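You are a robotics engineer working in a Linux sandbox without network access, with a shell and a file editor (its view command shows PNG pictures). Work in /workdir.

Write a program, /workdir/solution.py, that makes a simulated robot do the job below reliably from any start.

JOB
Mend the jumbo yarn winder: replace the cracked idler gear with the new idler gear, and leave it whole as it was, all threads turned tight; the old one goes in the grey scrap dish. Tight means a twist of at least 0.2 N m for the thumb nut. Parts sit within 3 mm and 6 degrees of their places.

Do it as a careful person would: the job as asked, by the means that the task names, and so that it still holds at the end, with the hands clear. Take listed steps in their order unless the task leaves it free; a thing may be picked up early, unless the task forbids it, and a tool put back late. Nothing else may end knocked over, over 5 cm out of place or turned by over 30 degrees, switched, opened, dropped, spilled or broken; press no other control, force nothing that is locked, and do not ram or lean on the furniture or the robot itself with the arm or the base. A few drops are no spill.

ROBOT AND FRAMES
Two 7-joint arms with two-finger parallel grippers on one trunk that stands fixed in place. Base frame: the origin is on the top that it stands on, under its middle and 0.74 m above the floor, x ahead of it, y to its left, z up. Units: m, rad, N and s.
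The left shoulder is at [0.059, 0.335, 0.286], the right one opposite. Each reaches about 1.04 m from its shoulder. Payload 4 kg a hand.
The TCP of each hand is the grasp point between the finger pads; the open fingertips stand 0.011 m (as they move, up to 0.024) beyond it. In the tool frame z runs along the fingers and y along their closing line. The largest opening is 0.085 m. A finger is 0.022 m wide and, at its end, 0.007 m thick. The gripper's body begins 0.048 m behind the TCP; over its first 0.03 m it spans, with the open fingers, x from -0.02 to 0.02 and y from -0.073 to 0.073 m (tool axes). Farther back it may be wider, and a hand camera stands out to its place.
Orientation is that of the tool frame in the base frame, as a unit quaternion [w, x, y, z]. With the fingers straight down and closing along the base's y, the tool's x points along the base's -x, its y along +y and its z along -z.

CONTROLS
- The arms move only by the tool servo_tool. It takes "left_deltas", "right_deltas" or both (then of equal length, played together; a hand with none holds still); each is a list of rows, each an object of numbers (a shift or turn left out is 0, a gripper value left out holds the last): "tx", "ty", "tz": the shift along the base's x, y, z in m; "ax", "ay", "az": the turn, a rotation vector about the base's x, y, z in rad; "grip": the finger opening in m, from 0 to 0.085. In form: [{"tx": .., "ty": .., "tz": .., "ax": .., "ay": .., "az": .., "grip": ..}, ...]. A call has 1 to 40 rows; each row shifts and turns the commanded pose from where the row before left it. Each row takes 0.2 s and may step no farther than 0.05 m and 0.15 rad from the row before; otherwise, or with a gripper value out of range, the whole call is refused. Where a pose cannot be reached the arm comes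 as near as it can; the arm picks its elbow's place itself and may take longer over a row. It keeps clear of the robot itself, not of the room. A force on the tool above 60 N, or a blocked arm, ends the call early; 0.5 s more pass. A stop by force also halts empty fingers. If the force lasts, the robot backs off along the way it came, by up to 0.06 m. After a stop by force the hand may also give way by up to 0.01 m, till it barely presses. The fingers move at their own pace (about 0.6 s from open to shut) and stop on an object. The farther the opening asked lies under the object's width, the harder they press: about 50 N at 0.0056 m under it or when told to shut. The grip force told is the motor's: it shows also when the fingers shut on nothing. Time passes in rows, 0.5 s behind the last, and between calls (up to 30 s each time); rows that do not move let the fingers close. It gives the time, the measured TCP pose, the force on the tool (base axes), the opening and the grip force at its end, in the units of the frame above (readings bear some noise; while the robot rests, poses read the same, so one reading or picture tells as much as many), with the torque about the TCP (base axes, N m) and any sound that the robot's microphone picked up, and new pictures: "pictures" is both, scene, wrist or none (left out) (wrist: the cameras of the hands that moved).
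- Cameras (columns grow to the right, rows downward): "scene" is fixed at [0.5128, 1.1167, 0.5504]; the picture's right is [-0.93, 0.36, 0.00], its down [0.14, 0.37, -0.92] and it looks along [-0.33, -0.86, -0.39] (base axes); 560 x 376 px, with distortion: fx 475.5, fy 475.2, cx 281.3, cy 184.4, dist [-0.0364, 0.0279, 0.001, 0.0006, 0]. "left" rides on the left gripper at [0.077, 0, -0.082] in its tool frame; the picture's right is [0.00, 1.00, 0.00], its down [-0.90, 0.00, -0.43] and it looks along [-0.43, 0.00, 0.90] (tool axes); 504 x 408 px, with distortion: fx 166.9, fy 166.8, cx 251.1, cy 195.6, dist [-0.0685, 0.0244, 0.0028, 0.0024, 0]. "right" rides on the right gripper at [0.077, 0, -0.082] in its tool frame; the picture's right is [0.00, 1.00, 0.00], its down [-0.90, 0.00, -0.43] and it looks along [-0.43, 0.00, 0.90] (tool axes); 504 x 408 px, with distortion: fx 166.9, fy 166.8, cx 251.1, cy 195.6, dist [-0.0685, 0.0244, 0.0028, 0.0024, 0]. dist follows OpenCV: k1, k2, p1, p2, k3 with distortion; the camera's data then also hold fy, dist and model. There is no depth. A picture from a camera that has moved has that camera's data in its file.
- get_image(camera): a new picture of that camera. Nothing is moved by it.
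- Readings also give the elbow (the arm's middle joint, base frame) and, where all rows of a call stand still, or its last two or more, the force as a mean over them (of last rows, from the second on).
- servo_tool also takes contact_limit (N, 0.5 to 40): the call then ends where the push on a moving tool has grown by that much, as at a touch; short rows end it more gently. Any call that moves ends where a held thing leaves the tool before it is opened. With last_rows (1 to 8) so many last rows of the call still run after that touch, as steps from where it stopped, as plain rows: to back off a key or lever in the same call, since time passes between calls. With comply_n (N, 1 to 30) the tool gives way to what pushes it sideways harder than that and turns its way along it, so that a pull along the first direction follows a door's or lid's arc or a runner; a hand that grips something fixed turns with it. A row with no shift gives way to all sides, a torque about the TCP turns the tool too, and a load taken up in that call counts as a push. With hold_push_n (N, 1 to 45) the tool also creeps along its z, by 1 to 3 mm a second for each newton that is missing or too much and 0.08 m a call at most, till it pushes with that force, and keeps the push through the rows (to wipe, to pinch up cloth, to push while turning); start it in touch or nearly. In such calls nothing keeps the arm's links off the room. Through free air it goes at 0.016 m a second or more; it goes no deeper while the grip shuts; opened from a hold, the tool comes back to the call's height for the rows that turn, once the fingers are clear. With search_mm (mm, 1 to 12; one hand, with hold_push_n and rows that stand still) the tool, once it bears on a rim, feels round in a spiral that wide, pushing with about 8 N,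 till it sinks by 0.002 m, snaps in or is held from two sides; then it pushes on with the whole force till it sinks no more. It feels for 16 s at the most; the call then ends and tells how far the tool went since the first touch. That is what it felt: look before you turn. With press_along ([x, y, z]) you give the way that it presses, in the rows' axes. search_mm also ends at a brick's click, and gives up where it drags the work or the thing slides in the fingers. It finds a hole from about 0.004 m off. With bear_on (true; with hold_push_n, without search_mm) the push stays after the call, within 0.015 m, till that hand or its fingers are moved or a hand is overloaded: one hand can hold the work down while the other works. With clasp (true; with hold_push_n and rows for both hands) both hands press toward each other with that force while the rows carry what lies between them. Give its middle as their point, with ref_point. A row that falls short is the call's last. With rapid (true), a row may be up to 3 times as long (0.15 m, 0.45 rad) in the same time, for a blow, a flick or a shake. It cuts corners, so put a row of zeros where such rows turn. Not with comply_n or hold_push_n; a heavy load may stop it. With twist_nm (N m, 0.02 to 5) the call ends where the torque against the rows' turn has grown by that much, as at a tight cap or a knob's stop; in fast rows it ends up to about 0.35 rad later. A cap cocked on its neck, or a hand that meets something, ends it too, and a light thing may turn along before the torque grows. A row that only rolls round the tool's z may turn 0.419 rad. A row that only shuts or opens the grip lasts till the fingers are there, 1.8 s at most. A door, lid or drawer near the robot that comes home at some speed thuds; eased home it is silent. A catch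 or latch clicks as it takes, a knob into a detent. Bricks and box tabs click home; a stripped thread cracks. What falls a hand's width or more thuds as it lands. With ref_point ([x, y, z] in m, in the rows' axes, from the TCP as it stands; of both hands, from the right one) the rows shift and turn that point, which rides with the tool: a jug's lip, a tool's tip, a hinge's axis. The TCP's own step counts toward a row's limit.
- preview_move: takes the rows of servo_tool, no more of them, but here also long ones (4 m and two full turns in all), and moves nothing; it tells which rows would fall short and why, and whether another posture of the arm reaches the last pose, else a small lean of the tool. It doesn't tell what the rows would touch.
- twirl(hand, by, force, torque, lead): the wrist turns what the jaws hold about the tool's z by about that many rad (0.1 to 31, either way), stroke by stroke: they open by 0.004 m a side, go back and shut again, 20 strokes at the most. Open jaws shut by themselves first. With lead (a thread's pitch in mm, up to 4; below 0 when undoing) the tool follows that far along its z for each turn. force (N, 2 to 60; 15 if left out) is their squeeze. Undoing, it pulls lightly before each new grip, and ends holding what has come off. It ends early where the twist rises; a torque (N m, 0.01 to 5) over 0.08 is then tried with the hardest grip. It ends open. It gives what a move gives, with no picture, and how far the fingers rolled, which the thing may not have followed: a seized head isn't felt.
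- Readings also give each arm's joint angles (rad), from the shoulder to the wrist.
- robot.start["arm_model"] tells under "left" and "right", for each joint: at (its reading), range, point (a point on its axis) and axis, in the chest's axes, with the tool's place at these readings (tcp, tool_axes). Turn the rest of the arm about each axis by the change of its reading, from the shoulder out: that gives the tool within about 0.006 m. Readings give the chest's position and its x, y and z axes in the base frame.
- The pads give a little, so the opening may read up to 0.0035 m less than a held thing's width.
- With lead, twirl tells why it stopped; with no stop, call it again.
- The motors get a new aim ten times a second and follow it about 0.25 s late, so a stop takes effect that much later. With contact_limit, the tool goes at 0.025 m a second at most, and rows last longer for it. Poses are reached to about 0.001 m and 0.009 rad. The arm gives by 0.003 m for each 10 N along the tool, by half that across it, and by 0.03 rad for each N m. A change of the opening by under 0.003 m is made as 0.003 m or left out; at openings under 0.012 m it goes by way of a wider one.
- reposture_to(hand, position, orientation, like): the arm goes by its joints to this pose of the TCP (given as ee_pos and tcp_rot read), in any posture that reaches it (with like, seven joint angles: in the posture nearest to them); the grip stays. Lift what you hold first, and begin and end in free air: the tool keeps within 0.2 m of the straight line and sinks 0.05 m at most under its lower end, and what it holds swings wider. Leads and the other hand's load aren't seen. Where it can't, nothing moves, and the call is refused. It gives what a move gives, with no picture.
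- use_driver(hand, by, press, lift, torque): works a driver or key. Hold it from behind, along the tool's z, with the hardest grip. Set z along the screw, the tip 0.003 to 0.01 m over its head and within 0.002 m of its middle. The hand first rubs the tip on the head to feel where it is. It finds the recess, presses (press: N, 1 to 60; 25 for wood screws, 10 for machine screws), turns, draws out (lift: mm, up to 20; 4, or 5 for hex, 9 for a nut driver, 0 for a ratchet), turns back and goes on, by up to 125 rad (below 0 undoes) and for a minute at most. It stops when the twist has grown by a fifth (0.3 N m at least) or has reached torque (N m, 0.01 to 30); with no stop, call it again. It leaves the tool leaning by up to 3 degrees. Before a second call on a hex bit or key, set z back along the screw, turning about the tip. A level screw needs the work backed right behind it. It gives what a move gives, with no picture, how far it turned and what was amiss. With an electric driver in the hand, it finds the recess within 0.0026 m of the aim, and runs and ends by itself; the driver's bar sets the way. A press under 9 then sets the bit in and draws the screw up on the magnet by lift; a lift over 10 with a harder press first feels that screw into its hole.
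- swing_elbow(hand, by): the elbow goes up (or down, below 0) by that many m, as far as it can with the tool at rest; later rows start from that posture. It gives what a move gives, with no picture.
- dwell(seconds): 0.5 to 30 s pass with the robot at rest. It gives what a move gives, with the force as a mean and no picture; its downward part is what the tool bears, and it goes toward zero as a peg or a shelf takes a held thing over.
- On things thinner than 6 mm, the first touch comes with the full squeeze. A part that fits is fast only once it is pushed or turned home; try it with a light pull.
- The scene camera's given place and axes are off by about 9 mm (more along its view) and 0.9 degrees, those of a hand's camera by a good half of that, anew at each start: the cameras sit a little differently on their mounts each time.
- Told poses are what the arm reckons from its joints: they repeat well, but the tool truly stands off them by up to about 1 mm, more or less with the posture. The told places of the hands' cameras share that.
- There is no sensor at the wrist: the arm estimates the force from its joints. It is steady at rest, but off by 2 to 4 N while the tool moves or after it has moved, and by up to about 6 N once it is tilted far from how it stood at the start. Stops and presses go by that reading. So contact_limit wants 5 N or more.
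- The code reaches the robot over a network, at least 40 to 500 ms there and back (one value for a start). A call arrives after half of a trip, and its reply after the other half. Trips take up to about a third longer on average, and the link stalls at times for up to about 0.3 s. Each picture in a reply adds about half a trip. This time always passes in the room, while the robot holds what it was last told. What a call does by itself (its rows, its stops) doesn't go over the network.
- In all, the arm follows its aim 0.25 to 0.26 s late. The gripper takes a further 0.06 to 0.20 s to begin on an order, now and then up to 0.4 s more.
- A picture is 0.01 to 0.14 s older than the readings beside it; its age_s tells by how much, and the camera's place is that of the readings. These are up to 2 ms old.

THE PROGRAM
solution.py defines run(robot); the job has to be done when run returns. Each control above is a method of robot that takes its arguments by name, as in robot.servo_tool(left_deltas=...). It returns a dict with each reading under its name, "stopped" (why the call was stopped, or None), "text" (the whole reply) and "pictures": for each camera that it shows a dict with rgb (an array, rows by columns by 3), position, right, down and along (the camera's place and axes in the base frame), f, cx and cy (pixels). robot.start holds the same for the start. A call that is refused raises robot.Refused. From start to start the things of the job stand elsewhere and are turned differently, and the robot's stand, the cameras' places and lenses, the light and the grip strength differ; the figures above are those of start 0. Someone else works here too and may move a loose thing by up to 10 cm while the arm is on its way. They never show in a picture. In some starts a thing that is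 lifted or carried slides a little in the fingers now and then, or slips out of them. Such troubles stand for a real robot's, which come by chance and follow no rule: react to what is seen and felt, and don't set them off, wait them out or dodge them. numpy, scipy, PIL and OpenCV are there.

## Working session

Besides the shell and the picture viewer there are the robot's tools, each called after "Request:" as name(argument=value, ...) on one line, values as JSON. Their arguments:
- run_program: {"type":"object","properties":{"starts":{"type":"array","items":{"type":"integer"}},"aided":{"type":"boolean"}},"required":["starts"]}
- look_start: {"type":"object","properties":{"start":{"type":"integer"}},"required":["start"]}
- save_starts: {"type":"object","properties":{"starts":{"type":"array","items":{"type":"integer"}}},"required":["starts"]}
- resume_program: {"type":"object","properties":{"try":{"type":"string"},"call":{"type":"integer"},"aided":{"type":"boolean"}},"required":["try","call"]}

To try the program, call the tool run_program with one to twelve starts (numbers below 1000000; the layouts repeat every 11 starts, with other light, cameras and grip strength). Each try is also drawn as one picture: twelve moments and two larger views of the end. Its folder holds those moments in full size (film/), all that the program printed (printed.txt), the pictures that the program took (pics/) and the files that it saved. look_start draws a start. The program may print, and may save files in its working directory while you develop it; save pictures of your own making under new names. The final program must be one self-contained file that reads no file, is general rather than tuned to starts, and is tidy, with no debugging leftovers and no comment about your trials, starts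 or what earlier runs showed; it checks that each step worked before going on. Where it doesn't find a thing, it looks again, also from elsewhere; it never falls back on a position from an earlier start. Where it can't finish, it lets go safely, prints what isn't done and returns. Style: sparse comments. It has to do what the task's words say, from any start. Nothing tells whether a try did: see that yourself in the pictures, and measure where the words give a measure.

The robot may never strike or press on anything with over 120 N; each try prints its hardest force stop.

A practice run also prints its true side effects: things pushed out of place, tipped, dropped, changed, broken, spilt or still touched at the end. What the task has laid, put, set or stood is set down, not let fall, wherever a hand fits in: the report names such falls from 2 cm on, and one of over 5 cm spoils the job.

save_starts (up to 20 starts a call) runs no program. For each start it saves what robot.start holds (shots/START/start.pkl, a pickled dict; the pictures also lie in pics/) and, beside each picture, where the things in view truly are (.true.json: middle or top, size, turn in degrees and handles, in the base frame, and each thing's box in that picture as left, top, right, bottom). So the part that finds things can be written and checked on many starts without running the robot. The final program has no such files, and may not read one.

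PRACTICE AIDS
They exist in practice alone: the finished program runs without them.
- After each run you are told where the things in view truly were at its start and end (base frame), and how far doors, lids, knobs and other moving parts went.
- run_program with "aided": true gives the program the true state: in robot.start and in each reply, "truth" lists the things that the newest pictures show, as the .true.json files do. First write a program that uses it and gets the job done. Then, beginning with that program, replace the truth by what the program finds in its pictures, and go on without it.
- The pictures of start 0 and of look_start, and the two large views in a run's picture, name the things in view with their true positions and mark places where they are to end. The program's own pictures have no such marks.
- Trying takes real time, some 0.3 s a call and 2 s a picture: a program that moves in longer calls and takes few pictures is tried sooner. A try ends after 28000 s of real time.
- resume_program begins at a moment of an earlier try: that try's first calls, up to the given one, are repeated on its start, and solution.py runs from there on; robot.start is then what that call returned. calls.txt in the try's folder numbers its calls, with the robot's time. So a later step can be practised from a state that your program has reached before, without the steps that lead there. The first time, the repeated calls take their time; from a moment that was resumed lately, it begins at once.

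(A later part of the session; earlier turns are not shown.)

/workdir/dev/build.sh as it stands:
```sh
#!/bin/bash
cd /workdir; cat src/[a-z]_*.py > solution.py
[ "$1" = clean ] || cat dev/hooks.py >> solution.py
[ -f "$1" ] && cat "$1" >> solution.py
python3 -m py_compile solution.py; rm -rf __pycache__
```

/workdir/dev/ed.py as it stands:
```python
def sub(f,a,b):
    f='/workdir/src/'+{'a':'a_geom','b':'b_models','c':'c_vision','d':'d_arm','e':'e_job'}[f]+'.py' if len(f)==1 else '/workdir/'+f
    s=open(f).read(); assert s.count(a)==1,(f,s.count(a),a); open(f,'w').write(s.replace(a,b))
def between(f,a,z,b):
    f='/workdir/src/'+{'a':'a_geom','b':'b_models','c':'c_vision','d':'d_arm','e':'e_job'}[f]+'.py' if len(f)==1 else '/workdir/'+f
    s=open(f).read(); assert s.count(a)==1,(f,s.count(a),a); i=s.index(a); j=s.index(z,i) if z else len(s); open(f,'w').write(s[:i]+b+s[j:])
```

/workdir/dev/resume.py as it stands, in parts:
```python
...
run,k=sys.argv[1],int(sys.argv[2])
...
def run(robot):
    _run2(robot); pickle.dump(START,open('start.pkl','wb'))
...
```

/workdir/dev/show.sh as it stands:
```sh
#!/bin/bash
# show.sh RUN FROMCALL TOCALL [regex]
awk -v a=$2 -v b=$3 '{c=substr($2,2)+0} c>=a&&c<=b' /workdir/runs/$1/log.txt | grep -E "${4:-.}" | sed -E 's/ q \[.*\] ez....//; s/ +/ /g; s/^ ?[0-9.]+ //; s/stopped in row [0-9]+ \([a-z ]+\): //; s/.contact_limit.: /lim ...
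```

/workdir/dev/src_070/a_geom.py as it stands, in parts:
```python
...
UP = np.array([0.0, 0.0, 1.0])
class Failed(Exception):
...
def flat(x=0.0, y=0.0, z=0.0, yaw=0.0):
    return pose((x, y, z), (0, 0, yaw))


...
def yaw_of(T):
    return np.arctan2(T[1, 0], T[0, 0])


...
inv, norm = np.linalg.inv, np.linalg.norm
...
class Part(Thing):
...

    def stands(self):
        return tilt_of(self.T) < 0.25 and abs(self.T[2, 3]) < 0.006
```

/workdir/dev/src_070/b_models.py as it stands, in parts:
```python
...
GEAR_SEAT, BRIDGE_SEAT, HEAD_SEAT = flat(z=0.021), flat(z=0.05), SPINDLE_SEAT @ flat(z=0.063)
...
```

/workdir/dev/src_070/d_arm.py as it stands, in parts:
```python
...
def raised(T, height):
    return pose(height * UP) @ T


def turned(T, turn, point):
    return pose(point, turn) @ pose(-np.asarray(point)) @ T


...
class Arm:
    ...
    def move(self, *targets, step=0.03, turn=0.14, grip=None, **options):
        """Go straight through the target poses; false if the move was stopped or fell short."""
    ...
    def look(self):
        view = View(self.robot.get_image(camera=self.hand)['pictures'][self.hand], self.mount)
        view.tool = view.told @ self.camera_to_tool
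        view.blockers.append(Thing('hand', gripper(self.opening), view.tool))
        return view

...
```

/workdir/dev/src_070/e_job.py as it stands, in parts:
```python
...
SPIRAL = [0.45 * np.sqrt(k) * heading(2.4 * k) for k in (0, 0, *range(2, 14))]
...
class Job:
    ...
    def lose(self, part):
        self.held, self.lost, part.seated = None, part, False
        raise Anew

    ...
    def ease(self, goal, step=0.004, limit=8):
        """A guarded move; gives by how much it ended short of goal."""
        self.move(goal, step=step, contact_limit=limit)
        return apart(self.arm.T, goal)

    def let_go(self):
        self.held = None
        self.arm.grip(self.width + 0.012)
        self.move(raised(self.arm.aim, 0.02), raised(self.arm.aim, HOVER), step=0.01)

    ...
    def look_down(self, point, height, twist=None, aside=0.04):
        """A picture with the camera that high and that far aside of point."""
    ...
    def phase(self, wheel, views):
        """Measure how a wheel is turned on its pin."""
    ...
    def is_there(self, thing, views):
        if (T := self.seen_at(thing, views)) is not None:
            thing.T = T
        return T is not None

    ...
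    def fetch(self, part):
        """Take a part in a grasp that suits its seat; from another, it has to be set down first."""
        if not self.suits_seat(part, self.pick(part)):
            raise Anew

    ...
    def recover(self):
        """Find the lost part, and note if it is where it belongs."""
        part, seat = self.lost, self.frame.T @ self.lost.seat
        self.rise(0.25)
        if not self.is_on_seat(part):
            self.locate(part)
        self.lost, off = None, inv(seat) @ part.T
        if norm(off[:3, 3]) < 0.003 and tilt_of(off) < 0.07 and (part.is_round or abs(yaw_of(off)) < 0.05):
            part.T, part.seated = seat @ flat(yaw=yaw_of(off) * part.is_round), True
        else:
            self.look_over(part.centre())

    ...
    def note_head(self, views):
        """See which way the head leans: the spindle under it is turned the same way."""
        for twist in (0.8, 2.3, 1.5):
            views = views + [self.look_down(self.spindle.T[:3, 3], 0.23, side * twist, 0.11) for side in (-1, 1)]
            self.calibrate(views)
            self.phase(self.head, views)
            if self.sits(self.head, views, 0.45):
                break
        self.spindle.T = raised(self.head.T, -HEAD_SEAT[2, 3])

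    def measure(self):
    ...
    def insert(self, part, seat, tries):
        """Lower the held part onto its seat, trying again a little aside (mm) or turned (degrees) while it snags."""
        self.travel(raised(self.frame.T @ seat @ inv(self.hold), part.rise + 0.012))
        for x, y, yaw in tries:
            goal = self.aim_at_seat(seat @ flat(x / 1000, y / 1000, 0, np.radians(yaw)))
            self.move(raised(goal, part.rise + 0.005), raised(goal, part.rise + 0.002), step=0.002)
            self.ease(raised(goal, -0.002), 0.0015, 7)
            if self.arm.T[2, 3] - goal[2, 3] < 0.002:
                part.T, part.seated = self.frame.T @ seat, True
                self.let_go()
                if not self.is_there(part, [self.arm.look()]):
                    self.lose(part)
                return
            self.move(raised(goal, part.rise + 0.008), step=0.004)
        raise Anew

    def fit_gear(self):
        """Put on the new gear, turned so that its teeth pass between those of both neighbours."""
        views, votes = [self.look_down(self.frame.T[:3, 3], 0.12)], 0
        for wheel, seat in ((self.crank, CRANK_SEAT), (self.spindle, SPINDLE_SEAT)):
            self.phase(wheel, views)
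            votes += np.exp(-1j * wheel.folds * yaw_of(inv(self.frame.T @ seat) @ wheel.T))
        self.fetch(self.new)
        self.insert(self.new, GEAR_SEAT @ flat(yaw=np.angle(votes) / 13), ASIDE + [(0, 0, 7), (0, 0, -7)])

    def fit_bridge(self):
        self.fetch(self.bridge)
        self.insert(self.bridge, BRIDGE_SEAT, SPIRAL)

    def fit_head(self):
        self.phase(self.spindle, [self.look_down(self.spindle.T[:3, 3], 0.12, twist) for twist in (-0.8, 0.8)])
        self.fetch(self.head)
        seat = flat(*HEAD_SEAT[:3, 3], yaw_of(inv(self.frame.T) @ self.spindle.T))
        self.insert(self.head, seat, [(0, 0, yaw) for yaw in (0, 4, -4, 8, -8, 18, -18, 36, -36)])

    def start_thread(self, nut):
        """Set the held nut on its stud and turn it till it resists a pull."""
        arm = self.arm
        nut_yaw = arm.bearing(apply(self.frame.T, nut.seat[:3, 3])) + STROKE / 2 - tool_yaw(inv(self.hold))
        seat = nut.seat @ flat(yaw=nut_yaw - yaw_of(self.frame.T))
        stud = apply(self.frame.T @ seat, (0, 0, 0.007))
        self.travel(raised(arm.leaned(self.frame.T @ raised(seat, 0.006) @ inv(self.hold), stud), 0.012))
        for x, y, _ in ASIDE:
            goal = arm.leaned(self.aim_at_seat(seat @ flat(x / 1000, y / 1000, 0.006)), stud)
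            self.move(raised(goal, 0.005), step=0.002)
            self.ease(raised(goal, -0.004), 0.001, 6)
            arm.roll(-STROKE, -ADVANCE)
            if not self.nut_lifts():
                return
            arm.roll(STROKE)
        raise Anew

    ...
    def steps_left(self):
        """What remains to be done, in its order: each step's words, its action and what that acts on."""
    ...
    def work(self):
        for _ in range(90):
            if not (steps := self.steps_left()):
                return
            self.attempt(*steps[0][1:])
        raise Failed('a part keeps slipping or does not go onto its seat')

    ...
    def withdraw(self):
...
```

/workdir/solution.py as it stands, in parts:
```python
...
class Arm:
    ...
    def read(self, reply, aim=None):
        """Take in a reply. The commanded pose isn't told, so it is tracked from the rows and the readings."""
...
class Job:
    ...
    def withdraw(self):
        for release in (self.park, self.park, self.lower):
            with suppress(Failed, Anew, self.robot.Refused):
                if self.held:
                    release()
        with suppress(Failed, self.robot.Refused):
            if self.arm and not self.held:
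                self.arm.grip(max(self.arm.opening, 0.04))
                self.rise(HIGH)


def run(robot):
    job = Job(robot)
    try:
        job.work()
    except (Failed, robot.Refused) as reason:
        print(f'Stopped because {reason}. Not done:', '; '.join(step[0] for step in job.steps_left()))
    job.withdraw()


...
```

```bash
cd /workdir && cat > dev/_e.py <<'EOF'
from ed import *
sub('a', '''    def stands(self):
''', '''    def sit_in(self, frame):
        """Note that it is on its seat; a round part keeps its turn."""
        seat = frame.T @ self.seat
        self.T, self.seated = seat @ flat(yaw=yaw_of(inv(seat) @ self.T) * self.is_round), True

    def stands(self):
''')
sub('e', '''            part.T, part.seated = seat @ flat(yaw=yaw_of(off) * part.is_round), True
''', '''            part.sit_in(self.frame)
''')
sub('e', '''                part.T, part.seated = self.frame.T @ seat, True
                self.let_go()
                if not self.is_there(part, [self.arm.look()]):
                    self.lose(part)
                return
            self.move(raised(goal, part.rise + 0.008), step=0.004)
        raise Anew
''', '''                return
            self.move(raised(goal, part.rise + 0.008), step=0.004)
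        raise Anew

    def leave_seated(self, part):
        part.sit_in(self.frame)
        self.let_go()
        if not self.is_there(part, [self.arm.look()]):
            self.lose(part)
''')
sub('e', '''ASIDE + [(0, 0, 7), (0, 0, -7)])
''', '''ASIDE + [(0, 0, 7), (0, 0, -7)])
        self.leave_seated(self.new)
''')
sub('e', '''        self.insert(self.bridge, BRIDGE_SEAT, SPIRAL)
''', '''        self.insert(self.bridge, BRIDGE_SEAT, SPIRAL)
        self.leave_seated(self.bridge)
''')
between('e', "    def fit_head(self):", "    def start_thread(", '''    def fit_head(self):
        """Put the head on the spindle's square, and turn both back to how they stood."""
        head, spindle = self.head, self.spindle
        self.phase(spindle, [self.look_down(spindle.T[:3, 3], 0.12, twist) for twist in (-0.8, 0.8)])
        self.fetch(head)
        seat = flat(*HEAD_SEAT[:3, 3], yaw_of(inv(self.frame.T) @ spindle.T))
        self.insert(head, seat, [(0, 0, yaw) for yaw in (0, 4, -4, 8, -8, 18, -18, 36, -36)])
        back = np.clip(yaw_of(inv(head.T) @ self.frame.T @ head.seat), -0.2, 0.2)
        self.ease(turned(self.arm.aim, back * UP, head.T[:3, 3]))
        self.leave_seated(head)

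''')
sub('e', '''        self.spindle.T = raised(self.head.T, -HEAD_SEAT[2, 3])
''', '''        self.head.seat, self.spindle.T = inv(self.frame.T) @ self.head.T, raised(self.head.T, -HEAD_SEAT[2, 3])
''')
EOF
dev/py dev/_e.py; grep "# step" runs/072_start704468/log.txt | tail -3; cat dev/resume.py; dev/py dev/resume.py 072_start704468 $(grep -A1 "> attempt fit_head" runs/072_start704468/log.txt | grep -o "step [0-9]*" | head -1 | cut -d' ' -f2)
```

```text
 918.6 c423   # step 16 call 423
 982.6 c465   # step 17 call 465
1020.2 c486   # step 18 call 486
# usage: resume.py RUN K [extra.py]  -> builds solution.py that goes on from checkpoint K of that run
import sys,pickle,zlib,base64,os,numpy as np
run,k=sys.argv[1],int(sys.argv[2])
os.system('dev/build.sh '+' '.join(sys.argv[3:]))
d=pickle.load(open('runs/%s/start.pkl'%run,'rb')); ck=pickle.load(open('runs/%s/ck%02d.pkl'%(run,k),'rb'))
d={a:b for a,b in d.items() if a!='truth'}
for p in d['pictures'].values(): p['rgb']=p['rgb']*0+100
blob=base64.b64encode(zlib.compress(pickle.dumps((d,ck)))).decode()
open('solution.py','a').write('''
import base64,zlib
START,CK=pickle.loads(zlib.decompress(base64.b64decode(%r)))
_init2=Job.__init__
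def init2(j,robot):
    now=robot.start; robot.start=START; _init2(j,robot); ck=CK; b=j.bench
    for a in j.arms: a.read(now)
    j.arm=j.arms[ck['hand']=='right']; j.arm.mount[:]=ck['mount']
    b.top=np.unpackbits(ck['top'])[:b.top.size].reshape(b.top.shape)>0; b.clutter=np.float32(ck['clutter'])
    b.see_through[:]=np.frombuffer(zlib.decompress(ck['see']),np.uint8).reshape(b.see_through.shape)
    for t,(T,s,_) in zip((j.frame,j.crank,j.spindle,j.dish,*j.parts),ck['things']): t.T,t.seated=T,s
    j.scrapped=ck['scrapped']; j.tight={n for n,t in zip(j.nuts,ck['tight']) if t}; j.surveyed,j.measured=ck['flags']
    j.lost=None if ck['lost'] is None else j.parts[ck['lost']]; assert not ck['held']
    D['calls']=ck['calls']; D['step']=ck['step']
Job.__init__=init2
_run2=run
def run(robot):
    _run2(robot); pickle.dump(START,open('start.pkl','wb'))
'''%blob)
print('resume',run,'call',ck['calls'])
resume 072_start704468 call 465
```

Request:
resume_program(try="072_start704468", call=465, aided=true)

```text
start 704468: the program ran to its end; ended at 1062 s after 43 calls; force stops 1, the hardest at 60 N; side effects: none; picture: runs/073_start704468/film.png
truly, at the start (base frame, m): crank wheel middle [0.22, 0.45, 0.054], turned 90.0 degrees; spindle gear middle [0.22, 0.583, 0.05], turned 108.0 degrees; idler gear middle [0.307, 0.287, 0.014], turned 43.0 degrees; gear bridge middle [0.22, 0.561, 0.055], turned 90.0 degrees; winding head middle [0.22, 0.584, 0.125], turned 108.0 degrees; axle cap middle [0.22, 0.45, 0.051], turned 90.0 degrees; thumb nut middle [0.27, 0.537, 0.068], turned 90.0 degrees; thumb nut middle [0.17, 0.537, 0.068], turned 90.0 degrees; cracked idler gear middle [0.218, 0.537, 0.035], turned 90.0 degrees; grey scrap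 dish top [0.172, 0.227, 0.003], turned -93.0 degrees; folded orange t-shirt middle [0.204, -0.143, 0.052], turned 90.0 degrees
truly, at the end (base frame, m): crank wheel middle [0.22, 0.45, 0.054], turned 90.0 degrees; spindle gear middle [0.22, 0.584, 0.05], turned 105.0 degrees; idler gear middle [0.22, 0.537, 0.035], turned -46.0 degrees; gear bridge middle [0.22, 0.561, 0.055], turned 90.0 degrees; winding head middle [0.22, 0.584, 0.125], turned 108.0 degrees; axle cap middle [0.22, 0.45, 0.051], turned 90.0 degrees; thumb nut middle [0.27, 0.537, 0.068], turned 120.0 degrees; thumb nut middle [0.17, 0.537, 0.068], turned -152.0 degrees; cracked idler gear middle [0.173, 0.226, 0.018], turned 79.0 degrees; grey scrap dish top [0.172, 0.227, 0.003], turned -93.0 degrees; grey scrap dish middle [0.172, 0.227, 0.011], turned -93.0 degrees; winder leaflet middle [-0.159, 0.457, 0.133], turned 81.0 degrees
t 1061.8 looks 13
```

```bash
cd /workdir && W=170 dev/show.sh 073_start704468 479 490 'servo|fit wind|!!' | head -20
```

```text
c479 . servo 4 {lim20} (63.4 599.6 96.5 y-54.3 t0.0) w32.8 g43 F [-0.7, 0.3, -3.5] Tz -0.12 stops so far: 1, the hardest at 60 N
c480 . servo 14 (216.5 599.2 177.9 y-76.8 t0.3) w32.8 g43 F [-1.1, 0.4, -1.6] Tz -0.08 stops so far: 1, the hardest at 60 N
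c481 fit winding head [v4] (219.9 584.3 90.9 y103.2 t0.3) -> (219.8 584.4 90.9 y103.2 t0.3) share 0.81 TRUE d=[-0.8 1.3 -0.6] y102 t1 
c481 fit winding head [v4] (221.1 584.3 93.9 y103.2 t0.3) -> (221.3 582.2 93.5 y103.2 t2.3) share 0.51 TRUE d=[0.2 1.5 1.9] y102 t1 
c482 . servo 6 (216.9 599.3 168.5 y-77.2 t0.5) w32.8 g43 F [0.5, 1.1, -0.9] Tz -0.03 stops so far: 1, the hardest at 60 N
c483 . servo 14 {lim7} (217.1 598.8 149.7 y-77.3 t0.4) w32.8 g43 F [-1.1, -0.1, 2.4] Tz 0.01 stops so far: 1, the hardest at 60 N
c484 . servo 1 {lim8} (215.3 598.9 149.4 y-71.3 t0.2) w32.8 g43 F [0.5, -1.0, 0.5] Tz -0.05 stops so far: 1, the hardest at 60 N
c485 . servo 1 (215.1 598.6 148.5 y-71.3 t0.2) w44.3 g0 F [0.2, -0.2, 0.4] Tz -0.02 stops so far: 1, the hardest at 60 N
c486 . servo 7 (215.6 598.3 213.4 y-71.3 t0.2) w44.3 g0 F [0.3, 0.0, -1.1] Tz -0.13 stops so far: 1, the hardest at 60 N
c487 fit winding head [v5] (219.6 583.7 63.0 y108.7 t0.0) -> (219.7 583.7 63.0 y107.5 t0.0) share 0.78 TRUE d=[-0.6 0.7 -0.4] y108 t0 
c488 . servo 8 (215.1 598.1 360.2 y-71.3 t0.2) w44.3 g0 F [0.5, -0.6, -2.2] Tz -0.16 stops so far: 1, the hardest at 60 N
c490 . servo 8 (215.1 573.1 221.3 y-83.4 t0.4) w85.0 g0 F [0.6, 1.1, 0.9] Tz -0.01 stops so far: 1, the hardest at 60 N
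```

```bash
cd /workdir && cat > dev/_e.py <<'EOF'
from ed import *
sub('e', "            with suppress(Failed, Anew, self.robot.Refused):\n                if self.held:\n                    release()", "            with suppress(Exception):\n                if self.held:\n                    release()")
sub('e', "    except (Failed, robot.Refused) as reason:\n        print(f'Stopped because {reason}. Not done:'", "    except Exception as reason:\n        print(f'Stopped: {reason}. Not done:'")
EOF
dev/py dev/_e.py; dev/build.sh clean; awk 'length>120' solution.py; grep -n -i "truth\|pickle\|open(\|print(" solution.py; tail -36 solution.py; cat > dev/_t.py <<'EOF'
import ast,re,collections
s=open('/workdir/solution.py').read(); t=ast.parse(s)
names=collections.Counter(re.findall(r'[A-Za-z_]\w*',s))
defs=[n.name for n in ast.walk(t) if isinstance(n,(ast.FunctionDef,ast.ClassDef))]+[x.id for n in t.body if isinstance(n,ast.Assign) for x in ast.walk(n.targets[0]) if isinstance(x,ast.Name)]
print('unused:',[d for d in defs if names[d]<2])
for f in ast.walk(t):
    if isinstance(f,ast.FunctionDef):
        st={x.id for x in ast.walk(f) if isinstance(x,ast.Name) and isinstance(x.ctx,ast.Store)}|{a.arg for a in f.args.args}
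        ld={x.id for x in ast.walk(f) if isinstance(x,ast.Name) and isinstance(x.ctx,ast.Load)}
        if st-ld-{'_','self'}: print(f.name,st-ld-{'_','self'})
EOF
dev/py dev/_t.py; cp solution.py dev/final_074.py; rm -rf dev/src_074; cp -r src dev/src_074
```

```text
1790:        print(f'Stopped: {reason}. Not done:', '; '.join(step[0] for step in job.steps_left()))
    def attempt(self, action, *args):
        with suppress(Anew):
            try:
                action(*args)
            except Hemmed as trouble:
                self.make_way(trouble.part)

    def work(self):
        for _ in range(90):
            if not (steps := self.steps_left()):
                return
            self.attempt(*steps[0][1:])
        raise Failed('a part keeps slipping or does not go onto its seat')

    def lower(self):
        """Set the held part down right where it is."""
        self.set_down(raised(self.arm.aim, -apply(self.held.T, self.held.cloud)[:, 2].min()))

    def withdraw(self):
        for release in (self.park, self.park, self.lower):
            with suppress(Exception):
                if self.held:
                    release()
        with suppress(Failed, self.robot.Refused):
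            if self.arm and not self.held:
                self.arm.grip(max(self.arm.opening, 0.04))
                self.rise(HIGH)


def run(robot):
    job = Job(robot)
    try:
        job.work()
    except Exception as reason:
        print(f'Stopped: {reason}. Not done:', '; '.join(step[0] for step in job.steps_left()))
    job.withdraw()
unused: []
```

```bash
cd /workdir && cat > dev/_e.py <<'EOF'
from ed import *
between('e', "def run(robot):", None, '''def run(robot):
    job, trouble = Job(robot), None
    try:
        job.work()
    except Exception as reason:
        trouble = reason
    job.withdraw()
    if trouble:
        print(f'Stopped: {trouble}. Not done:', '; '.join(step[0] for step in job.steps_left()))
''')
EOF
dev/py dev/_e.py; cat > dev/x_giveup.py <<'EOF'
def _no(self,*a): raise Failed('test of giving up')
Job.aim_at_seat=_no
EOF
dev/py dev/resume.py 072_start704468 17 dev/x_giveup.py
```

```text
resume 072_start704468 call 465
```

Request:
resume_program(try="072_start704468", call=465, aided=true)

```text
start 704468: the program ran to its end; ended at 1028 s after 24 calls; force stops 0; side effects: none; picture: runs/074_start704468/film.png
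truly, at the start (base frame, m): crank wheel middle [0.22, 0.45, 0.054], turned 90.0 degrees; spindle gear middle [0.22, 0.583, 0.05], turned 108.0 degrees; idler gear middle [0.307, 0.287, 0.014], turned 43.0 degrees; gear bridge middle [0.22, 0.561, 0.055], turned 90.0 degrees; winding head middle [0.22, 0.584, 0.125], turned 108.0 degrees; axle cap middle [0.22, 0.45, 0.051], turned 90.0 degrees; thumb nut middle [0.27, 0.537, 0.068], turned 90.0 degrees; thumb nut middle [0.17, 0.537, 0.068], turned 90.0 degrees; cracked idler gear middle [0.218, 0.537, 0.035], turned 90.0 degrees; grey scrap dish top [0.172, 0.227, 0.003], turned -93.0 degrees; folded orange t-shirt middle [0.204, -0.143, 0.052], turned 90.0 degrees
truly, at the end (base frame, m): crank wheel middle [0.22, 0.45, 0.054], turned 90.0 degrees; spindle gear middle [0.22, 0.583, 0.05], turned 103.0 degrees; idler gear middle [0.22, 0.537, 0.035], turned -46.0 degrees; gear bridge middle [0.22, 0.561, 0.055], turned 90.0 degrees; winding head middle [0.072, 0.588, 0.062], turned 129.0 degrees; axle cap middle [0.22, 0.45, 0.051], turned 90.0 degrees; thumb nut middle [0.27, 0.537, 0.068], turned 120.0 degrees; thumb nut middle [0.17, 0.537, 0.068], turned -152.0 degrees; cracked idler gear middle [0.173, 0.226, 0.018], turned 79.0 degrees; winder leaflet middle [-0.159, 0.457, 0.133], turned 81.0 degrees
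Stopped: test of giving up. Not done: put back the winding head; check the result
t 1027.5 looks 6
```

```bash
cd /workdir && dev/build.sh clean; awk 'length>120' solution.py; grep -n -i "truth\|pickle\|open(\|print(" solution.py; cp solution.py dev/final_075.py; rm -rf dev/src_075; cp -r src dev/src_075; md5sum solution.py
```

```text
1793:        print(f'Stopped: {trouble}. Not done:', '; '.join(step[0] for step in job.steps_left()))
d78d21d34eb68461297e349099f7bed3  solution.py
```

Request:
run_program(starts=[4000,4001,4002,4003,4004,4005,4006,4007,4008,4009,4010])

```text
start 4000: the program ran to its end; ended at 1061 s after 488 calls; force stops 0; side effects: none; picture: runs/075_start4000/film.png
truly, at the start (base frame, m): crank wheel middle [0.47, 0.1, 0.054], turned 90.0 degrees; spindle gear middle [0.47, 0.233, 0.05], turned 108.0 degrees; idler gear middle [0.493, -0.069, 0.014], turned 147.0 degrees; gear bridge middle [0.47, 0.211, 0.055], turned 90.0 degrees; winding head middle [0.47, 0.234, 0.125], turned 108.0 degrees; axle cap middle [0.47, 0.1, 0.051], turned 90.0 degrees; thumb nut middle [0.52, 0.187, 0.068], turned 90.0 degrees; thumb nut middle [0.42, 0.187, 0.068], turned 90.0 degrees; cracked idler gear middle [0.468, 0.187, 0.035], turned 90.0 degrees; grey scrap dish top [0.47, -0.19, 0.003], turned 90.0 degrees; winder leaflet middle [0.187, 0.025, 0.133], turned 98.0 degrees; grey scrap dish middle [0.47, -0.19, 0.011], turned 90.0 degrees
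truly, at the end (base frame, m): crank wheel middle [0.47, 0.1, 0.054], turned 90.0 degrees; idler gear middle [0.47, 0.187, 0.035], turned 90.0 degrees; gear bridge middle [0.47, 0.211, 0.055], turned 90.0 degrees; winding head middle [0.47, 0.234, 0.125], turned 108.0 degrees; axle cap middle [0.47, 0.1, 0.051], turned 90.0 degrees; thumb nut middle [0.52, 0.187, 0.068], turned 156.0 degrees; thumb nut middle [0.42, 0.187, 0.068], turned -169.0 degrees; cracked idler gear middle [0.469, -0.189, 0.018], turned 71.0 degrees; grey scrap dish top [0.47, -0.19, 0.003], turned 90.0 degrees; grey scrap dish middle [0.47, -0.19, 0.011], turned 90.0 degrees; winder leaflet middle [0.187, 0.025, 0.133], turned 98.0 degrees; folded orange t-shirt middle [0.454, -0.493, 0.052], turned 90.0 degrees; folded orange t-shirt middle [0.452, -0.5, 0.031], turned 91.0 degrees; folded orange t-shirt middle [0.464, -0.494, 0.01], turned 89.0 degrees

start 4001: the program ran to its end; ended at 1053 s after 460 calls; force stops 0; side effects: none; picture: runs/075_start4001/film.png
truly, at the start (base frame, m): crank wheel middle [0.22, 0.45, 0.054], turned 90.0 degrees; spindle gear middle [0.22, 0.583, 0.05], turned 108.0 degrees; idler gear middle [0.166, 0.276, 0.014], turned -75.0 degrees; gear bridge middle [0.22, 0.561, 0.055], turned 90.0 degrees; winding head middle [0.22, 0.584, 0.125], turned 108.0 degrees; axle cap middle [0.22, 0.45, 0.051], turned 90.0 degrees; thumb nut middle [0.27, 0.537, 0.068], turned 90.0 degrees; thumb nut middle [0.17, 0.537, 0.068], turned 90.0 degrees; cracked idler gear middle [0.218, 0.537, 0.035], turned 90.0 degrees; grey scrap dish top [0.22, 0.16, 0.003], turned 90.0 degrees; folded orange t-shirt middle [0.204, -0.143, 0.052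], turned 90.0 degrees; grey scrap dish middle [0.22, 0.16, 0.011], turned 90.0 degrees; folded orange t-shirt middle [0.202, -0.15, 0.031], turned 91.0 degrees; folded orange t-shirt middle [0.214, -0.144, 0.01], turned 89.0 degrees
truly, at the end (base frame, m): crank wheel middle [0.22, 0.45, 0.054], turned 91.0 degrees; spindle gear middle [0.22, 0.583, 0.05], turned 109.0 degrees; idler gear middle [0.22, 0.537, 0.035], turned -162.0 degrees; gear bridge middle [0.22, 0.561, 0.055], turned 90.0 degrees; winding head middle [0.22, 0.584, 0.125], turned 107.0 degrees; axle cap middle [0.22, 0.45, 0.051], turned 90.0 degrees; thumb nut middle [0.27, 0.537, 0.068], turned -143.0 degrees; cracked idler gear middle [0.219, 0.162, 0.018], turned 77.0 degrees; grey scrap dish top [0.22, 0.16, 0.003], turned 90.0 degrees; grey scrap dish middle [0.22, 0.16, 0.011], turned 90.0 degrees; folded orange t-shirt middle [0.204, -0.143, 0.052], turned 90.0 degrees; folded orange t-shirt middle [0.202, -0.15, 0.031], turned 91.0 degrees; folded orange t-shirt middle [0.214, -0.144, 0.01], turned 89.0 degrees

start 4002: the program ran to its end; ended at 979 s after 443 calls; force stops 0; side effects: none; picture: runs/075_start4002/film.png
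truly, at the start (base frame, m): crank wheel middle [0.22, 0.45, 0.054], turned 90.0 degrees; spindle gear middle [0.22, 0.583, 0.05], turned 108.0 degrees; idler gear middle [0.291, 0.29, 0.014], turned -136.0 degrees; gear bridge middle [0.22, 0.561, 0.055], turned 90.0 degrees; winding head middle [0.22, 0.584, 0.125], turned 108.0 degrees; axle cap middle [0.22, 0.45, 0.051], turned 90.0 degrees; thumb nut middle [0.27, 0.537, 0.068], turned 90.0 degrees; thumb nut middle [0.17, 0.537, 0.068], turned 90.0 degrees; cracked idler gear middle [0.218, 0.537, 0.035], turned 90.0 degrees; grey scrap dish top [0.22, 0.16, 0.003], turned 90.0 degrees; grey scrap dish middle [0.22, 0.16, 0.011], turned 90.0 degrees
truly, at the end (base frame, m): crank wheel middle [0.22, 0.45, 0.054], turned 90.0 degrees; spindle gear middle [0.22, 0.583, 0.05], turned 108.0 degrees; idler gear middle [0.22, 0.536, 0.035], turned 7.0 degrees; gear bridge middle [0.22, 0.561, 0.055], turned 90.0 degrees; winding head middle [0.22, 0.584, 0.125], turned 107.0 degrees; axle cap middle [0.22, 0.45, 0.051], turned 90.0 degrees; thumb nut middle [0.27, 0.537, 0.068], turned -159.0 degrees; thumb nut middle [0.17, 0.537, 0.068], turned -130.0 degrees; cracked idler gear middle [0.219, 0.162, 0.018], turned 77.0 degrees; grey scrap dish top [0.22, 0.16, 0.003], turned 90.0 degrees; grey scrap dish middle [0.22, 0.16, 0.011], turned 90.0 degrees; folded orange t-shirt middle [0.204, -0.143, 0.052], turned 90.0 degrees; folded orange t-shirt middle [0.202, -0.15, 0.031], turned 91.0 degrees; folded orange t-shirt middle [0.214, -0.144, 0.01], turned 89.0 degrees; winder leaflet middle [-0.155, 0.395, 0.133], turned 97.0 degrees

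start 4003: the program ran to its end; ended at 948 s after 415 calls; force stops 0; side effects: none; picture: runs/075_start4003/film.png
truly, at the start (base frame, m): crank wheel middle [0.47, 0.1, 0.054], turned 90.0 degrees; spindle gear middle [0.47, 0.233, 0.05], turned 108.0 degrees; idler gear middle [0.363, -0.069, 0.014], turned -135.0 degrees; gear bridge middle [0.47, 0.211, 0.055], turned 90.0 degrees; winding head middle [0.47, 0.234, 0.125], turned 108.0 degrees; axle cap middle [0.47, 0.1, 0.051], turned 90.0 degrees; thumb nut middle [0.52, 0.187, 0.068], turned 90.0 degrees; thumb nut middle [0.42, 0.187, 0.068], turned 90.0 degrees; cracked idler gear middle [0.468, 0.187, 0.035], turned 90.0 degrees; grey scrap dish top [0.47, -0.19, 0.003], turned 90.0 degrees; grey scrap dish middle [0.47, -0.19, 0.011], turned 90.0 degrees; winder leaflet middle [0.177, -0.051, 0.133], turned 85.0 degrees
truly, at the end (base frame, m): crank wheel middle [0.47, 0.1, 0.054], turned 90.0 degrees; idler gear middle [0.47, 0.187, 0.035], turned -159.0 degrees; gear bridge middle [0.47, 0.211, 0.055], turned 90.0 degrees; winding head middle [0.47, 0.234, 0.125], turned 108.0 degrees; axle cap middle [0.47, 0.1, 0.051], turned 90.0 degrees; thumb nut middle [0.52, 0.187, 0.068], turned -164.0 degrees; thumb nut middle [0.42, 0.187, 0.068], turned -145.0 degrees; cracked idler gear middle [0.469, -0.189, 0.018], turned 71.0 degrees; grey scrap dish top [0.47, -0.19, 0.003], turned 90.0 degrees; grey scrap dish middle [0.47, -0.19, 0.011], turned 90.0 degrees; winder leaflet middle [0.177, -0.051, 0.133], turned 85.0 degrees; folded orange t-shirt middle [0.454, -0.493, 0.052], turned 90.0 degrees; folded orange t-shirt middle [0.452, -0.5, 0.031], turned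 91.0 degrees; folded orange t-shirt middle [0.464, -0.494, 0.01], turned 89.0 degrees

start 4004: the program ran to its end; ended at 895 s after 437 calls; force stops 0; side effects: none; picture: runs/075_start4004/film.png
truly, at the start (base frame, m): crank wheel middle [0.22, 0.45, 0.054], turned 90.0 degrees; spindle gear middle [0.22, 0.583, 0.05], turned 108.0 degrees; idler gear middle [0.165, 0.298, 0.014], turned -140.0 degrees; gear bridge middle [0.22, 0.561, 0.055], turned 90.0 degrees; winding head middle [0.22, 0.584, 0.125], turned 108.0 degrees; axle cap middle [0.22, 0.45, 0.051], turned 90.0 degrees; thumb nut middle [0.27, 0.537, 0.068], turned 90.0 degrees; thumb nut middle [0.17, 0.537, 0.068], turned 90.0 degrees; cracked idler gear middle [0.218, 0.537, 0.035], turned 90.0 degrees; grey scrap dish top [0.22, 0.16, 0.003], turned 90.0 degrees
truly, at the end (base frame, m): crank wheel middle [0.22, 0.45, 0.054], turned 90.0 degrees; spindle gear middle [0.22, 0.584, 0.05], turned 107.0 degrees; idler gear middle [0.22, 0.537, 0.035], turned 145.0 degrees; gear bridge middle [0.22, 0.561, 0.055], turned 90.0 degrees; winding head middle [0.22, 0.584, 0.125], turned 109.0 degrees; axle cap middle [0.22, 0.45, 0.051], turned 90.0 degrees; thumb nut middle [0.27, 0.537, 0.068], turned -147.0 degrees; cracked idler gear middle [0.219, 0.162, 0.018], turned 76.0 degrees; grey scrap dish top [0.22, 0.16, 0.003], turned 90.0 degrees; grey scrap dish middle [0.22, 0.16, 0.011], turned 90.0 degrees; folded orange t-shirt middle [0.204, -0.143, 0.052], turned 90.0 degrees; folded orange t-shirt middle [0.202, -0.15, 0.031], turned 91.0 degrees; folded orange t-shirt middle [0.214, -0.144, 0.01], turned 89.0 degrees; winder leaflet middle [-0.19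, 0.371, 0.133], turned 86.0 degrees

start 4005: the program ran to its end; ended at 878 s after 428 calls; force stops 0; side effects: none; picture: runs/075_start4005/film.png
truly, at the start (base frame, m): crank wheel middle [0.198, -0.368, 0.054], turned -45.0 degrees; spindle gear middle [0.292, -0.462, 0.05], turned -27.0 degrees; idler gear middle [0.43, -0.353, 0.014], turned 147.0 degrees; gear bridge middle [0.277, -0.446, 0.055], turned -45.0 degrees; winding head middle [0.293, -0.462, 0.125], turned -27.0 degrees; axle cap middle [0.198, -0.368, 0.051], turned -45.0 degrees; thumb nut middle [0.224, -0.464, 0.068], turned -45.0 degrees; thumb nut middle [0.295, -0.393, 0.068], turned -45.0 degrees; cracked idler gear middle [0.261, -0.428, 0.035], turned -45.0 degrees; grey scrap dish top [0.11, -0.169, 0.003], turned 128.0 degrees; winder leaflet middle [0.379, 0.018, 0.133], turned -38.0 degrees
truly, at the end (base frame, m): crank wheel middle [0.198, -0.368, 0.054], turned -45.0 degrees; spindle gear middle [0.292, -0.462, 0.05], turned -26.0 degrees; idler gear middle [0.259, -0.428, 0.035], turned 93.0 degrees; gear bridge middle [0.277, -0.446, 0.055], turned -45.0 degrees; winding head middle [0.293, -0.462, 0.125], turned -26.0 degrees; axle cap middle [0.198, -0.368, 0.051], turned -45.0 degrees; thumb nut middle [0.224, -0.464, 0.068], turned 91.0 degrees; thumb nut middle [0.295, -0.393, 0.068], turned 43.0 degrees; cracked idler gear middle [0.112, -0.169, 0.018], turned 53.0 degrees; grey scrap dish top [0.11, -0.169, 0.003], turned 128.0 degrees; grey scrap dish middle [0.11, -0.169, 0.011], turned 128.0 degrees; winder leaflet middle [0.379, 0.018, 0.133], turned -38.0 degrees; folded orange t-shirt middle [-0.21, 0.063, 0.052],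 turned -45.0 degrees; folded orange t-shirt middle [-0.213, 0.069, 0.031], turned -44.0 degrees; folded orange t-shirt middle [-0.218, 0.056, 0.01], turned -46.0 degrees

start 4006: the program ran to its end; ended at 940 s after 451 calls; force stops 0; side effects: none; picture: runs/075_start4006/film.png
truly, at the start (base frame, m): crank wheel middle [0.22, 0.45, 0.054], turned 90.0 degrees; idler gear middle [0.332, 0.287, 0.014], turned -119.0 degrees; gear bridge middle [0.22, 0.561, 0.055], turned 90.0 degrees; winding head middle [0.22, 0.584, 0.125], turned 108.0 degrees; axle cap middle [0.22, 0.45, 0.051], turned 90.0 degrees; thumb nut middle [0.27, 0.537, 0.068], turned 90.0 degrees; thumb nut middle [0.17, 0.537, 0.068], turned 90.0 degrees; cracked idler gear middle [0.218, 0.537, 0.035], turned 90.0 degrees; grey scrap dish top [0.202, 0.264, 0.003], turned 173.0 degrees; folded orange t-shirt middle [0.204, -0.143, 0.052], turned 90.0 degrees; folded orange t-shirt middle [0.202, -0.15, 0.031], turned 91.0 degrees; folded orange t-shirt middle [0.214, -0.144, 0.01], turned 89.0 degrees; grey scrap dish middle [0.202, 0.264, 0.011], turned 173.0 degrees
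truly, at the end (base frame, m): crank wheel middle [0.22, 0.45, 0.054], turned 90.0 degrees; idler gear middle [0.22, 0.537, 0.035], turned 173.0 degrees; gear bridge middle [0.22, 0.561, 0.055], turned 90.0 degrees; winding head middle [0.22, 0.584, 0.125], turned 108.0 degrees; axle cap middle [0.22, 0.45, 0.051], turned 90.0 degrees; thumb nut middle [0.27, 0.537, 0.068], turned -145.0 degrees; thumb nut middle [0.17, 0.537, 0.068], turned -128.0 degrees; cracked idler gear middle [0.206, 0.263, 0.018], turned 97.0 degrees; grey scrap dish top [0.202, 0.264, 0.003], turned 173.0 degrees; grey scrap dish middle [0.202, 0.264, 0.011], turned 173.0 degrees; winder leaflet middle [-0.139, 0.387, 0.133], turned 95.0 degrees; folded orange t-shirt middle [0.204, -0.143, 0.052], turned 90.0 degrees; folded orange t-shirt middle [0.202, -0.15, 0.031], turned 91.0 degrees

start 4007: the program ran to its end; ended at 852 s after 410 calls; force stops 0; side effects: none; picture: runs/075_start4007/film.png
truly, at the start (base frame, m): crank wheel middle [0.47, 0.1, 0.054], turned 90.0 degrees; spindle gear middle [0.47, 0.233, 0.05], turned 108.0 degrees; idler gear middle [0.353, -0.029, 0.014], turned 66.0 degrees; gear bridge middle [0.47, 0.211, 0.055], turned 90.0 degrees; winding head middle [0.47, 0.234, 0.125], turned 108.0 degrees; axle cap middle [0.47, 0.1, 0.051], turned 90.0 degrees; thumb nut middle [0.52, 0.187, 0.068], turned 90.0 degrees; thumb nut middle [0.42, 0.187, 0.068], turned 90.0 degrees; cracked idler gear middle [0.468, 0.187, 0.035], turned 90.0 degrees; grey scrap dish top [0.47, -0.19, 0.003], turned 90.0 degrees; winder leaflet middle [0.159, -0.019, 0.133], turned 90.0 degrees; grey scrap dish middle [0.47, -0.19, 0.011], turned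 90.0 degrees
truly, at the end (base frame, m): crank wheel middle [0.47, 0.1, 0.054], turned 90.0 degrees; idler gear middle [0.471, 0.187, 0.035], turned 35.0 degrees; gear bridge middle [0.47, 0.211, 0.055], turned 90.0 degrees; winding head middle [0.47, 0.234, 0.125], turned 107.0 degrees; thumb nut middle [0.52, 0.187, 0.068], turned 175.0 degrees; thumb nut middle [0.42, 0.187, 0.068], turned 155.0 degrees; cracked idler gear middle [0.468, -0.19, 0.018], turned 71.0 degrees; grey scrap dish top [0.47, -0.19, 0.003], turned 90.0 degrees; grey scrap dish middle [0.47, -0.19, 0.011], turned 90.0 degrees; winder leaflet middle [0.159, -0.019, 0.133], turned 90.0 degrees; folded orange t-shirt middle [0.454, -0.493, 0.052], turned 90.0 degrees; folded orange t-shirt middle [0.452, -0.5, 0.031], turned 91.0 degrees; folded orange t-shirt middle [0.464, -0.494, 0.01], turned 89.0 degrees

start 4008: the program ran to its end; ended at 1408 s after 634 calls; force stops 0; side effects: none; picture: runs/075_start4008/film.png
truly, at the start (base frame, m): crank wheel middle [0.22, 0.45, 0.054], turned 90.0 degrees; spindle gear middle [0.22, 0.583, 0.05], turned 108.0 degrees; idler gear middle [0.352, 0.373, 0.014], turned 50.0 degrees; gear bridge middle [0.22, 0.561, 0.055], turned 90.0 degrees; winding head middle [0.22, 0.584, 0.125], turned 108.0 degrees; axle cap middle [0.22, 0.45, 0.051], turned 90.0 degrees; thumb nut middle [0.27, 0.537, 0.068], turned 90.0 degrees; thumb nut middle [0.17, 0.537, 0.068], turned 90.0 degrees; cracked idler gear middle [0.218, 0.537, 0.035], turned 90.0 degrees; grey scrap dish top [0.274, 0.214, 0.003], turned -145.0 degrees; grey scrap dish middle [0.274, 0.214, 0.011], turned -145.0 degrees
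truly, at the end (base frame, m): crank wheel middle [0.22, 0.45, 0.054], turned 90.0 degrees; idler gear middle [0.22, 0.537, 0.035], turned 173.0 degrees; gear bridge middle [0.22, 0.561, 0.055], turned 90.0 degrees; winding head middle [0.22, 0.584, 0.125], turned 107.0 degrees; axle cap middle [0.22, 0.45, 0.051], turned 90.0 degrees; thumb nut middle [0.27, 0.537, 0.068], turned -165.0 degrees; thumb nut middle [0.17, 0.537, 0.068], turned -57.0 degrees; cracked idler gear middle [0.272, 0.215, 0.018], turned 94.0 degrees; grey scrap dish top [0.274, 0.214, 0.003], turned -145.0 degrees; grey scrap dish middle [0.274, 0.214, 0.011], turned -145.0 degrees; folded orange t-shirt middle [0.204, -0.143, 0.052], turned 90.0 degrees; folded orange t-shirt middle [0.202, -0.15, 0.031], turned 91.0 degrees; folded orange t-shirt middle [0.214, -0.144, 0.01], turned 89.0 degrees; winder leaflet middle [-0.151, 0.438, 0.133], turned 99.0 degrees

start 4009: the program ran to its end; ended at 947 s after 432 calls; force stops 0; side effects: none; picture: runs/075_start4009/film.png
truly, at the start (base frame, m): crank wheel middle [0.47, 0.1, 0.054], turned 90.0 degrees; spindle gear middle [0.47, 0.233, 0.05], turned 108.0 degrees; idler gear middle [0.422, -0.06, 0.014], turned 81.0 degrees; gear bridge middle [0.47, 0.211, 0.055], turned 90.0 degrees; winding head middle [0.47, 0.234, 0.125], turned 108.0 degrees; axle cap middle [0.47, 0.1, 0.051], turned 90.0 degrees; thumb nut middle [0.52, 0.187, 0.068], turned 90.0 degrees; thumb nut middle [0.42, 0.187, 0.068], turned 90.0 degrees; cracked idler gear middle [0.468, 0.187, 0.035], turned 90.0 degrees; grey scrap dish top [0.47, -0.19, 0.003], turned 90.0 degrees; winder leaflet middle [0.199, -0.017, 0.133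], turned 102.0 degrees; grey scrap dish middle [0.47, -0.19, 0.011], turned 90.0 degrees
truly, at the end (base frame, m): crank wheel middle [0.47, 0.1, 0.054], turned 90.0 degrees; idler gear middle [0.47, 0.187, 0.035], turned 34.0 degrees; gear bridge middle [0.47, 0.211, 0.055], turned 90.0 degrees; winding head middle [0.47, 0.234, 0.125], turned 110.0 degrees; axle cap middle [0.47, 0.1, 0.051], turned 90.0 degrees; thumb nut middle [0.52, 0.187, 0.068], turned -138.0 degrees; thumb nut middle [0.42, 0.187, 0.068], turned -168.0 degrees; cracked idler gear middle [0.469, -0.189, 0.018], turned 71.0 degrees; grey scrap dish top [0.47, -0.19, 0.003], turned 90.0 degrees; grey scrap dish middle [0.47, -0.19, 0.011], turned 90.0 degrees; winder leaflet middle [0.199, -0.017, 0.133], turned 102.0 degrees; folded orange t-shirt middle [0.454, -0.493, 0.052], turned 90.0 degrees; folded orange t-shirt middle [0.452, -0.5, 0.031], turned 91.0 degrees; folded orange t-shirt middle [0.464, -0.494, 0.01], turned 89.0 degrees

start 4010: the program ran to its end; ended at 997 s after 424 calls; force stops 0; side effects: none; picture: runs/075_start4010/film.png
truly, at the start (base frame, m): crank wheel middle [0.22, 0.45, 0.054], turned 90.0 degrees; spindle gear middle [0.22, 0.583, 0.05], turned 108.0 degrees; idler gear middle [0.307, 0.287, 0.014], turned 43.0 degrees; gear bridge middle [0.22, 0.561, 0.055], turned 90.0 degrees; winding head middle [0.22, 0.584, 0.125], turned 108.0 degrees; axle cap middle [0.22, 0.45, 0.051], turned 90.0 degrees; thumb nut middle [0.27, 0.537, 0.068], turned 90.0 degrees; thumb nut middle [0.17, 0.537, 0.068], turned 90.0 degrees; cracked idler gear middle [0.218, 0.537, 0.035], turned 90.0 degrees; grey scrap dish top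 [0.172, 0.227, 0.003], turned -93.0 degrees; folded orange t-shirt middle [0.204, -0.143, 0.052], turned 90.0 degrees; folded orange t-shirt middle [0.202, -0.15, 0.031], turned 91.0 degrees; folded orange t-shirt middle [0.214, -0.144, 0.01], turned 89.0 degrees
truly, at the end (base frame, m): crank wheel middle [0.22, 0.45, 0.054], turned 90.0 degrees; spindle gear middle [0.22, 0.583, 0.05], turned 106.0 degrees; idler gear middle [0.22, 0.537, 0.035], turned -49.0 degrees; gear bridge middle [0.22, 0.561, 0.055], turned 90.0 degrees; winding head middle [0.22, 0.584, 0.125], turned 105.0 degrees; axle cap middle [0.22, 0.45, 0.051], turned 90.0 degrees; thumb nut middle [0.27, 0.537, 0.068], turned -147.0 degrees; thumb nut middle [0.17, 0.537, 0.068], turned -128.0 degrees; cracked idler gear middle [0.173, 0.226, 0.018], turned 81.0 degrees; grey scrap dish top [0.172, 0.227, 0.003], turned -93.0 degrees; grey scrap dish middle [0.172, 0.227, 0.011], turned -93.0 degrees; winder leaflet middle [-0.159, 0.457, 0.133], turned 81.0 degrees; folded orange t-shirt middle [0.204, -0.143, 0.052], turned 90.0 degrees; folded orange t-shirt middle [0.202, -0.15, 0.031], turned 91.0 degrees; folded orange t-shirt middle [0.214, -0.144, 0.01], turned 89.0 degrees
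```

```bash
cd /workdir && md5sum solution.py dev/final_075.py && ls runs | grep '^075' && grep -c get_image runs/075*/calls.txt && wc -l runs/075*/calls.txt && wc -c runs/075*/printed.txt && ls runs/075_start4008 && wc -l solution.py
```

```text
d78d21d34eb68461297e349099f7bed3  solution.py
d78d21d34eb68461297e349099f7bed3  dev/final_075.py
075_start4000
075_start4001
075_start4002
075_start4003
075_start4004
075_start4005
075_start4006
075_start4007
075_start4008
075_start4009
075_start4010
runs/075_start4000/calls.txt:76
runs/075_start4001/calls.txt:69
runs/075_start4002/calls.txt:64
runs/075_start4003/calls.txt:59
runs/075_start4004/calls.txt:63
runs/075_start4005/calls.txt:58
runs/075_start4006/calls.txt:66
runs/075_start4007/calls.txt:58
runs/075_start4008/calls.txt:115
runs/075_start4009/calls.txt:59
runs/075_start4010/calls.txt:58
   487 runs/075_start4000/calls.txt
   459 runs/075_start4001/calls.txt
   442 runs/075_start4002/calls.txt
   414 runs/075_start4003/calls.txt
   436 runs/075_start4004/calls.txt
   427 runs/075_start4005/calls.txt
   450 runs/075_start4006/calls.txt
   409 runs/075_start4007/calls.txt
   633 runs/075_start4008/calls.txt
   431 runs/075_start4009/calls.txt
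   423 runs/075_start4010/calls.txt
  5011 total
0 runs/075_start4000/printed.txt
0 runs/075_start4001/printed.txt
0 runs/075_start4002/printed.txt
0 runs/075_start4003/printed.txt
0 runs/075_start4004/printed.txt
0 runs/075_start4005/printed.txt
0 runs/075_start4006/printed.txt
0 runs/075_start4007/printed.txt
0 runs/075_start4008/printed.txt
0 runs/075_start4009/printed.txt
0 runs/075_start4010/printed.txt
0 total
calls.txt
film
film.png
pics
printed.txt
solution.py
1793 solution.py
```

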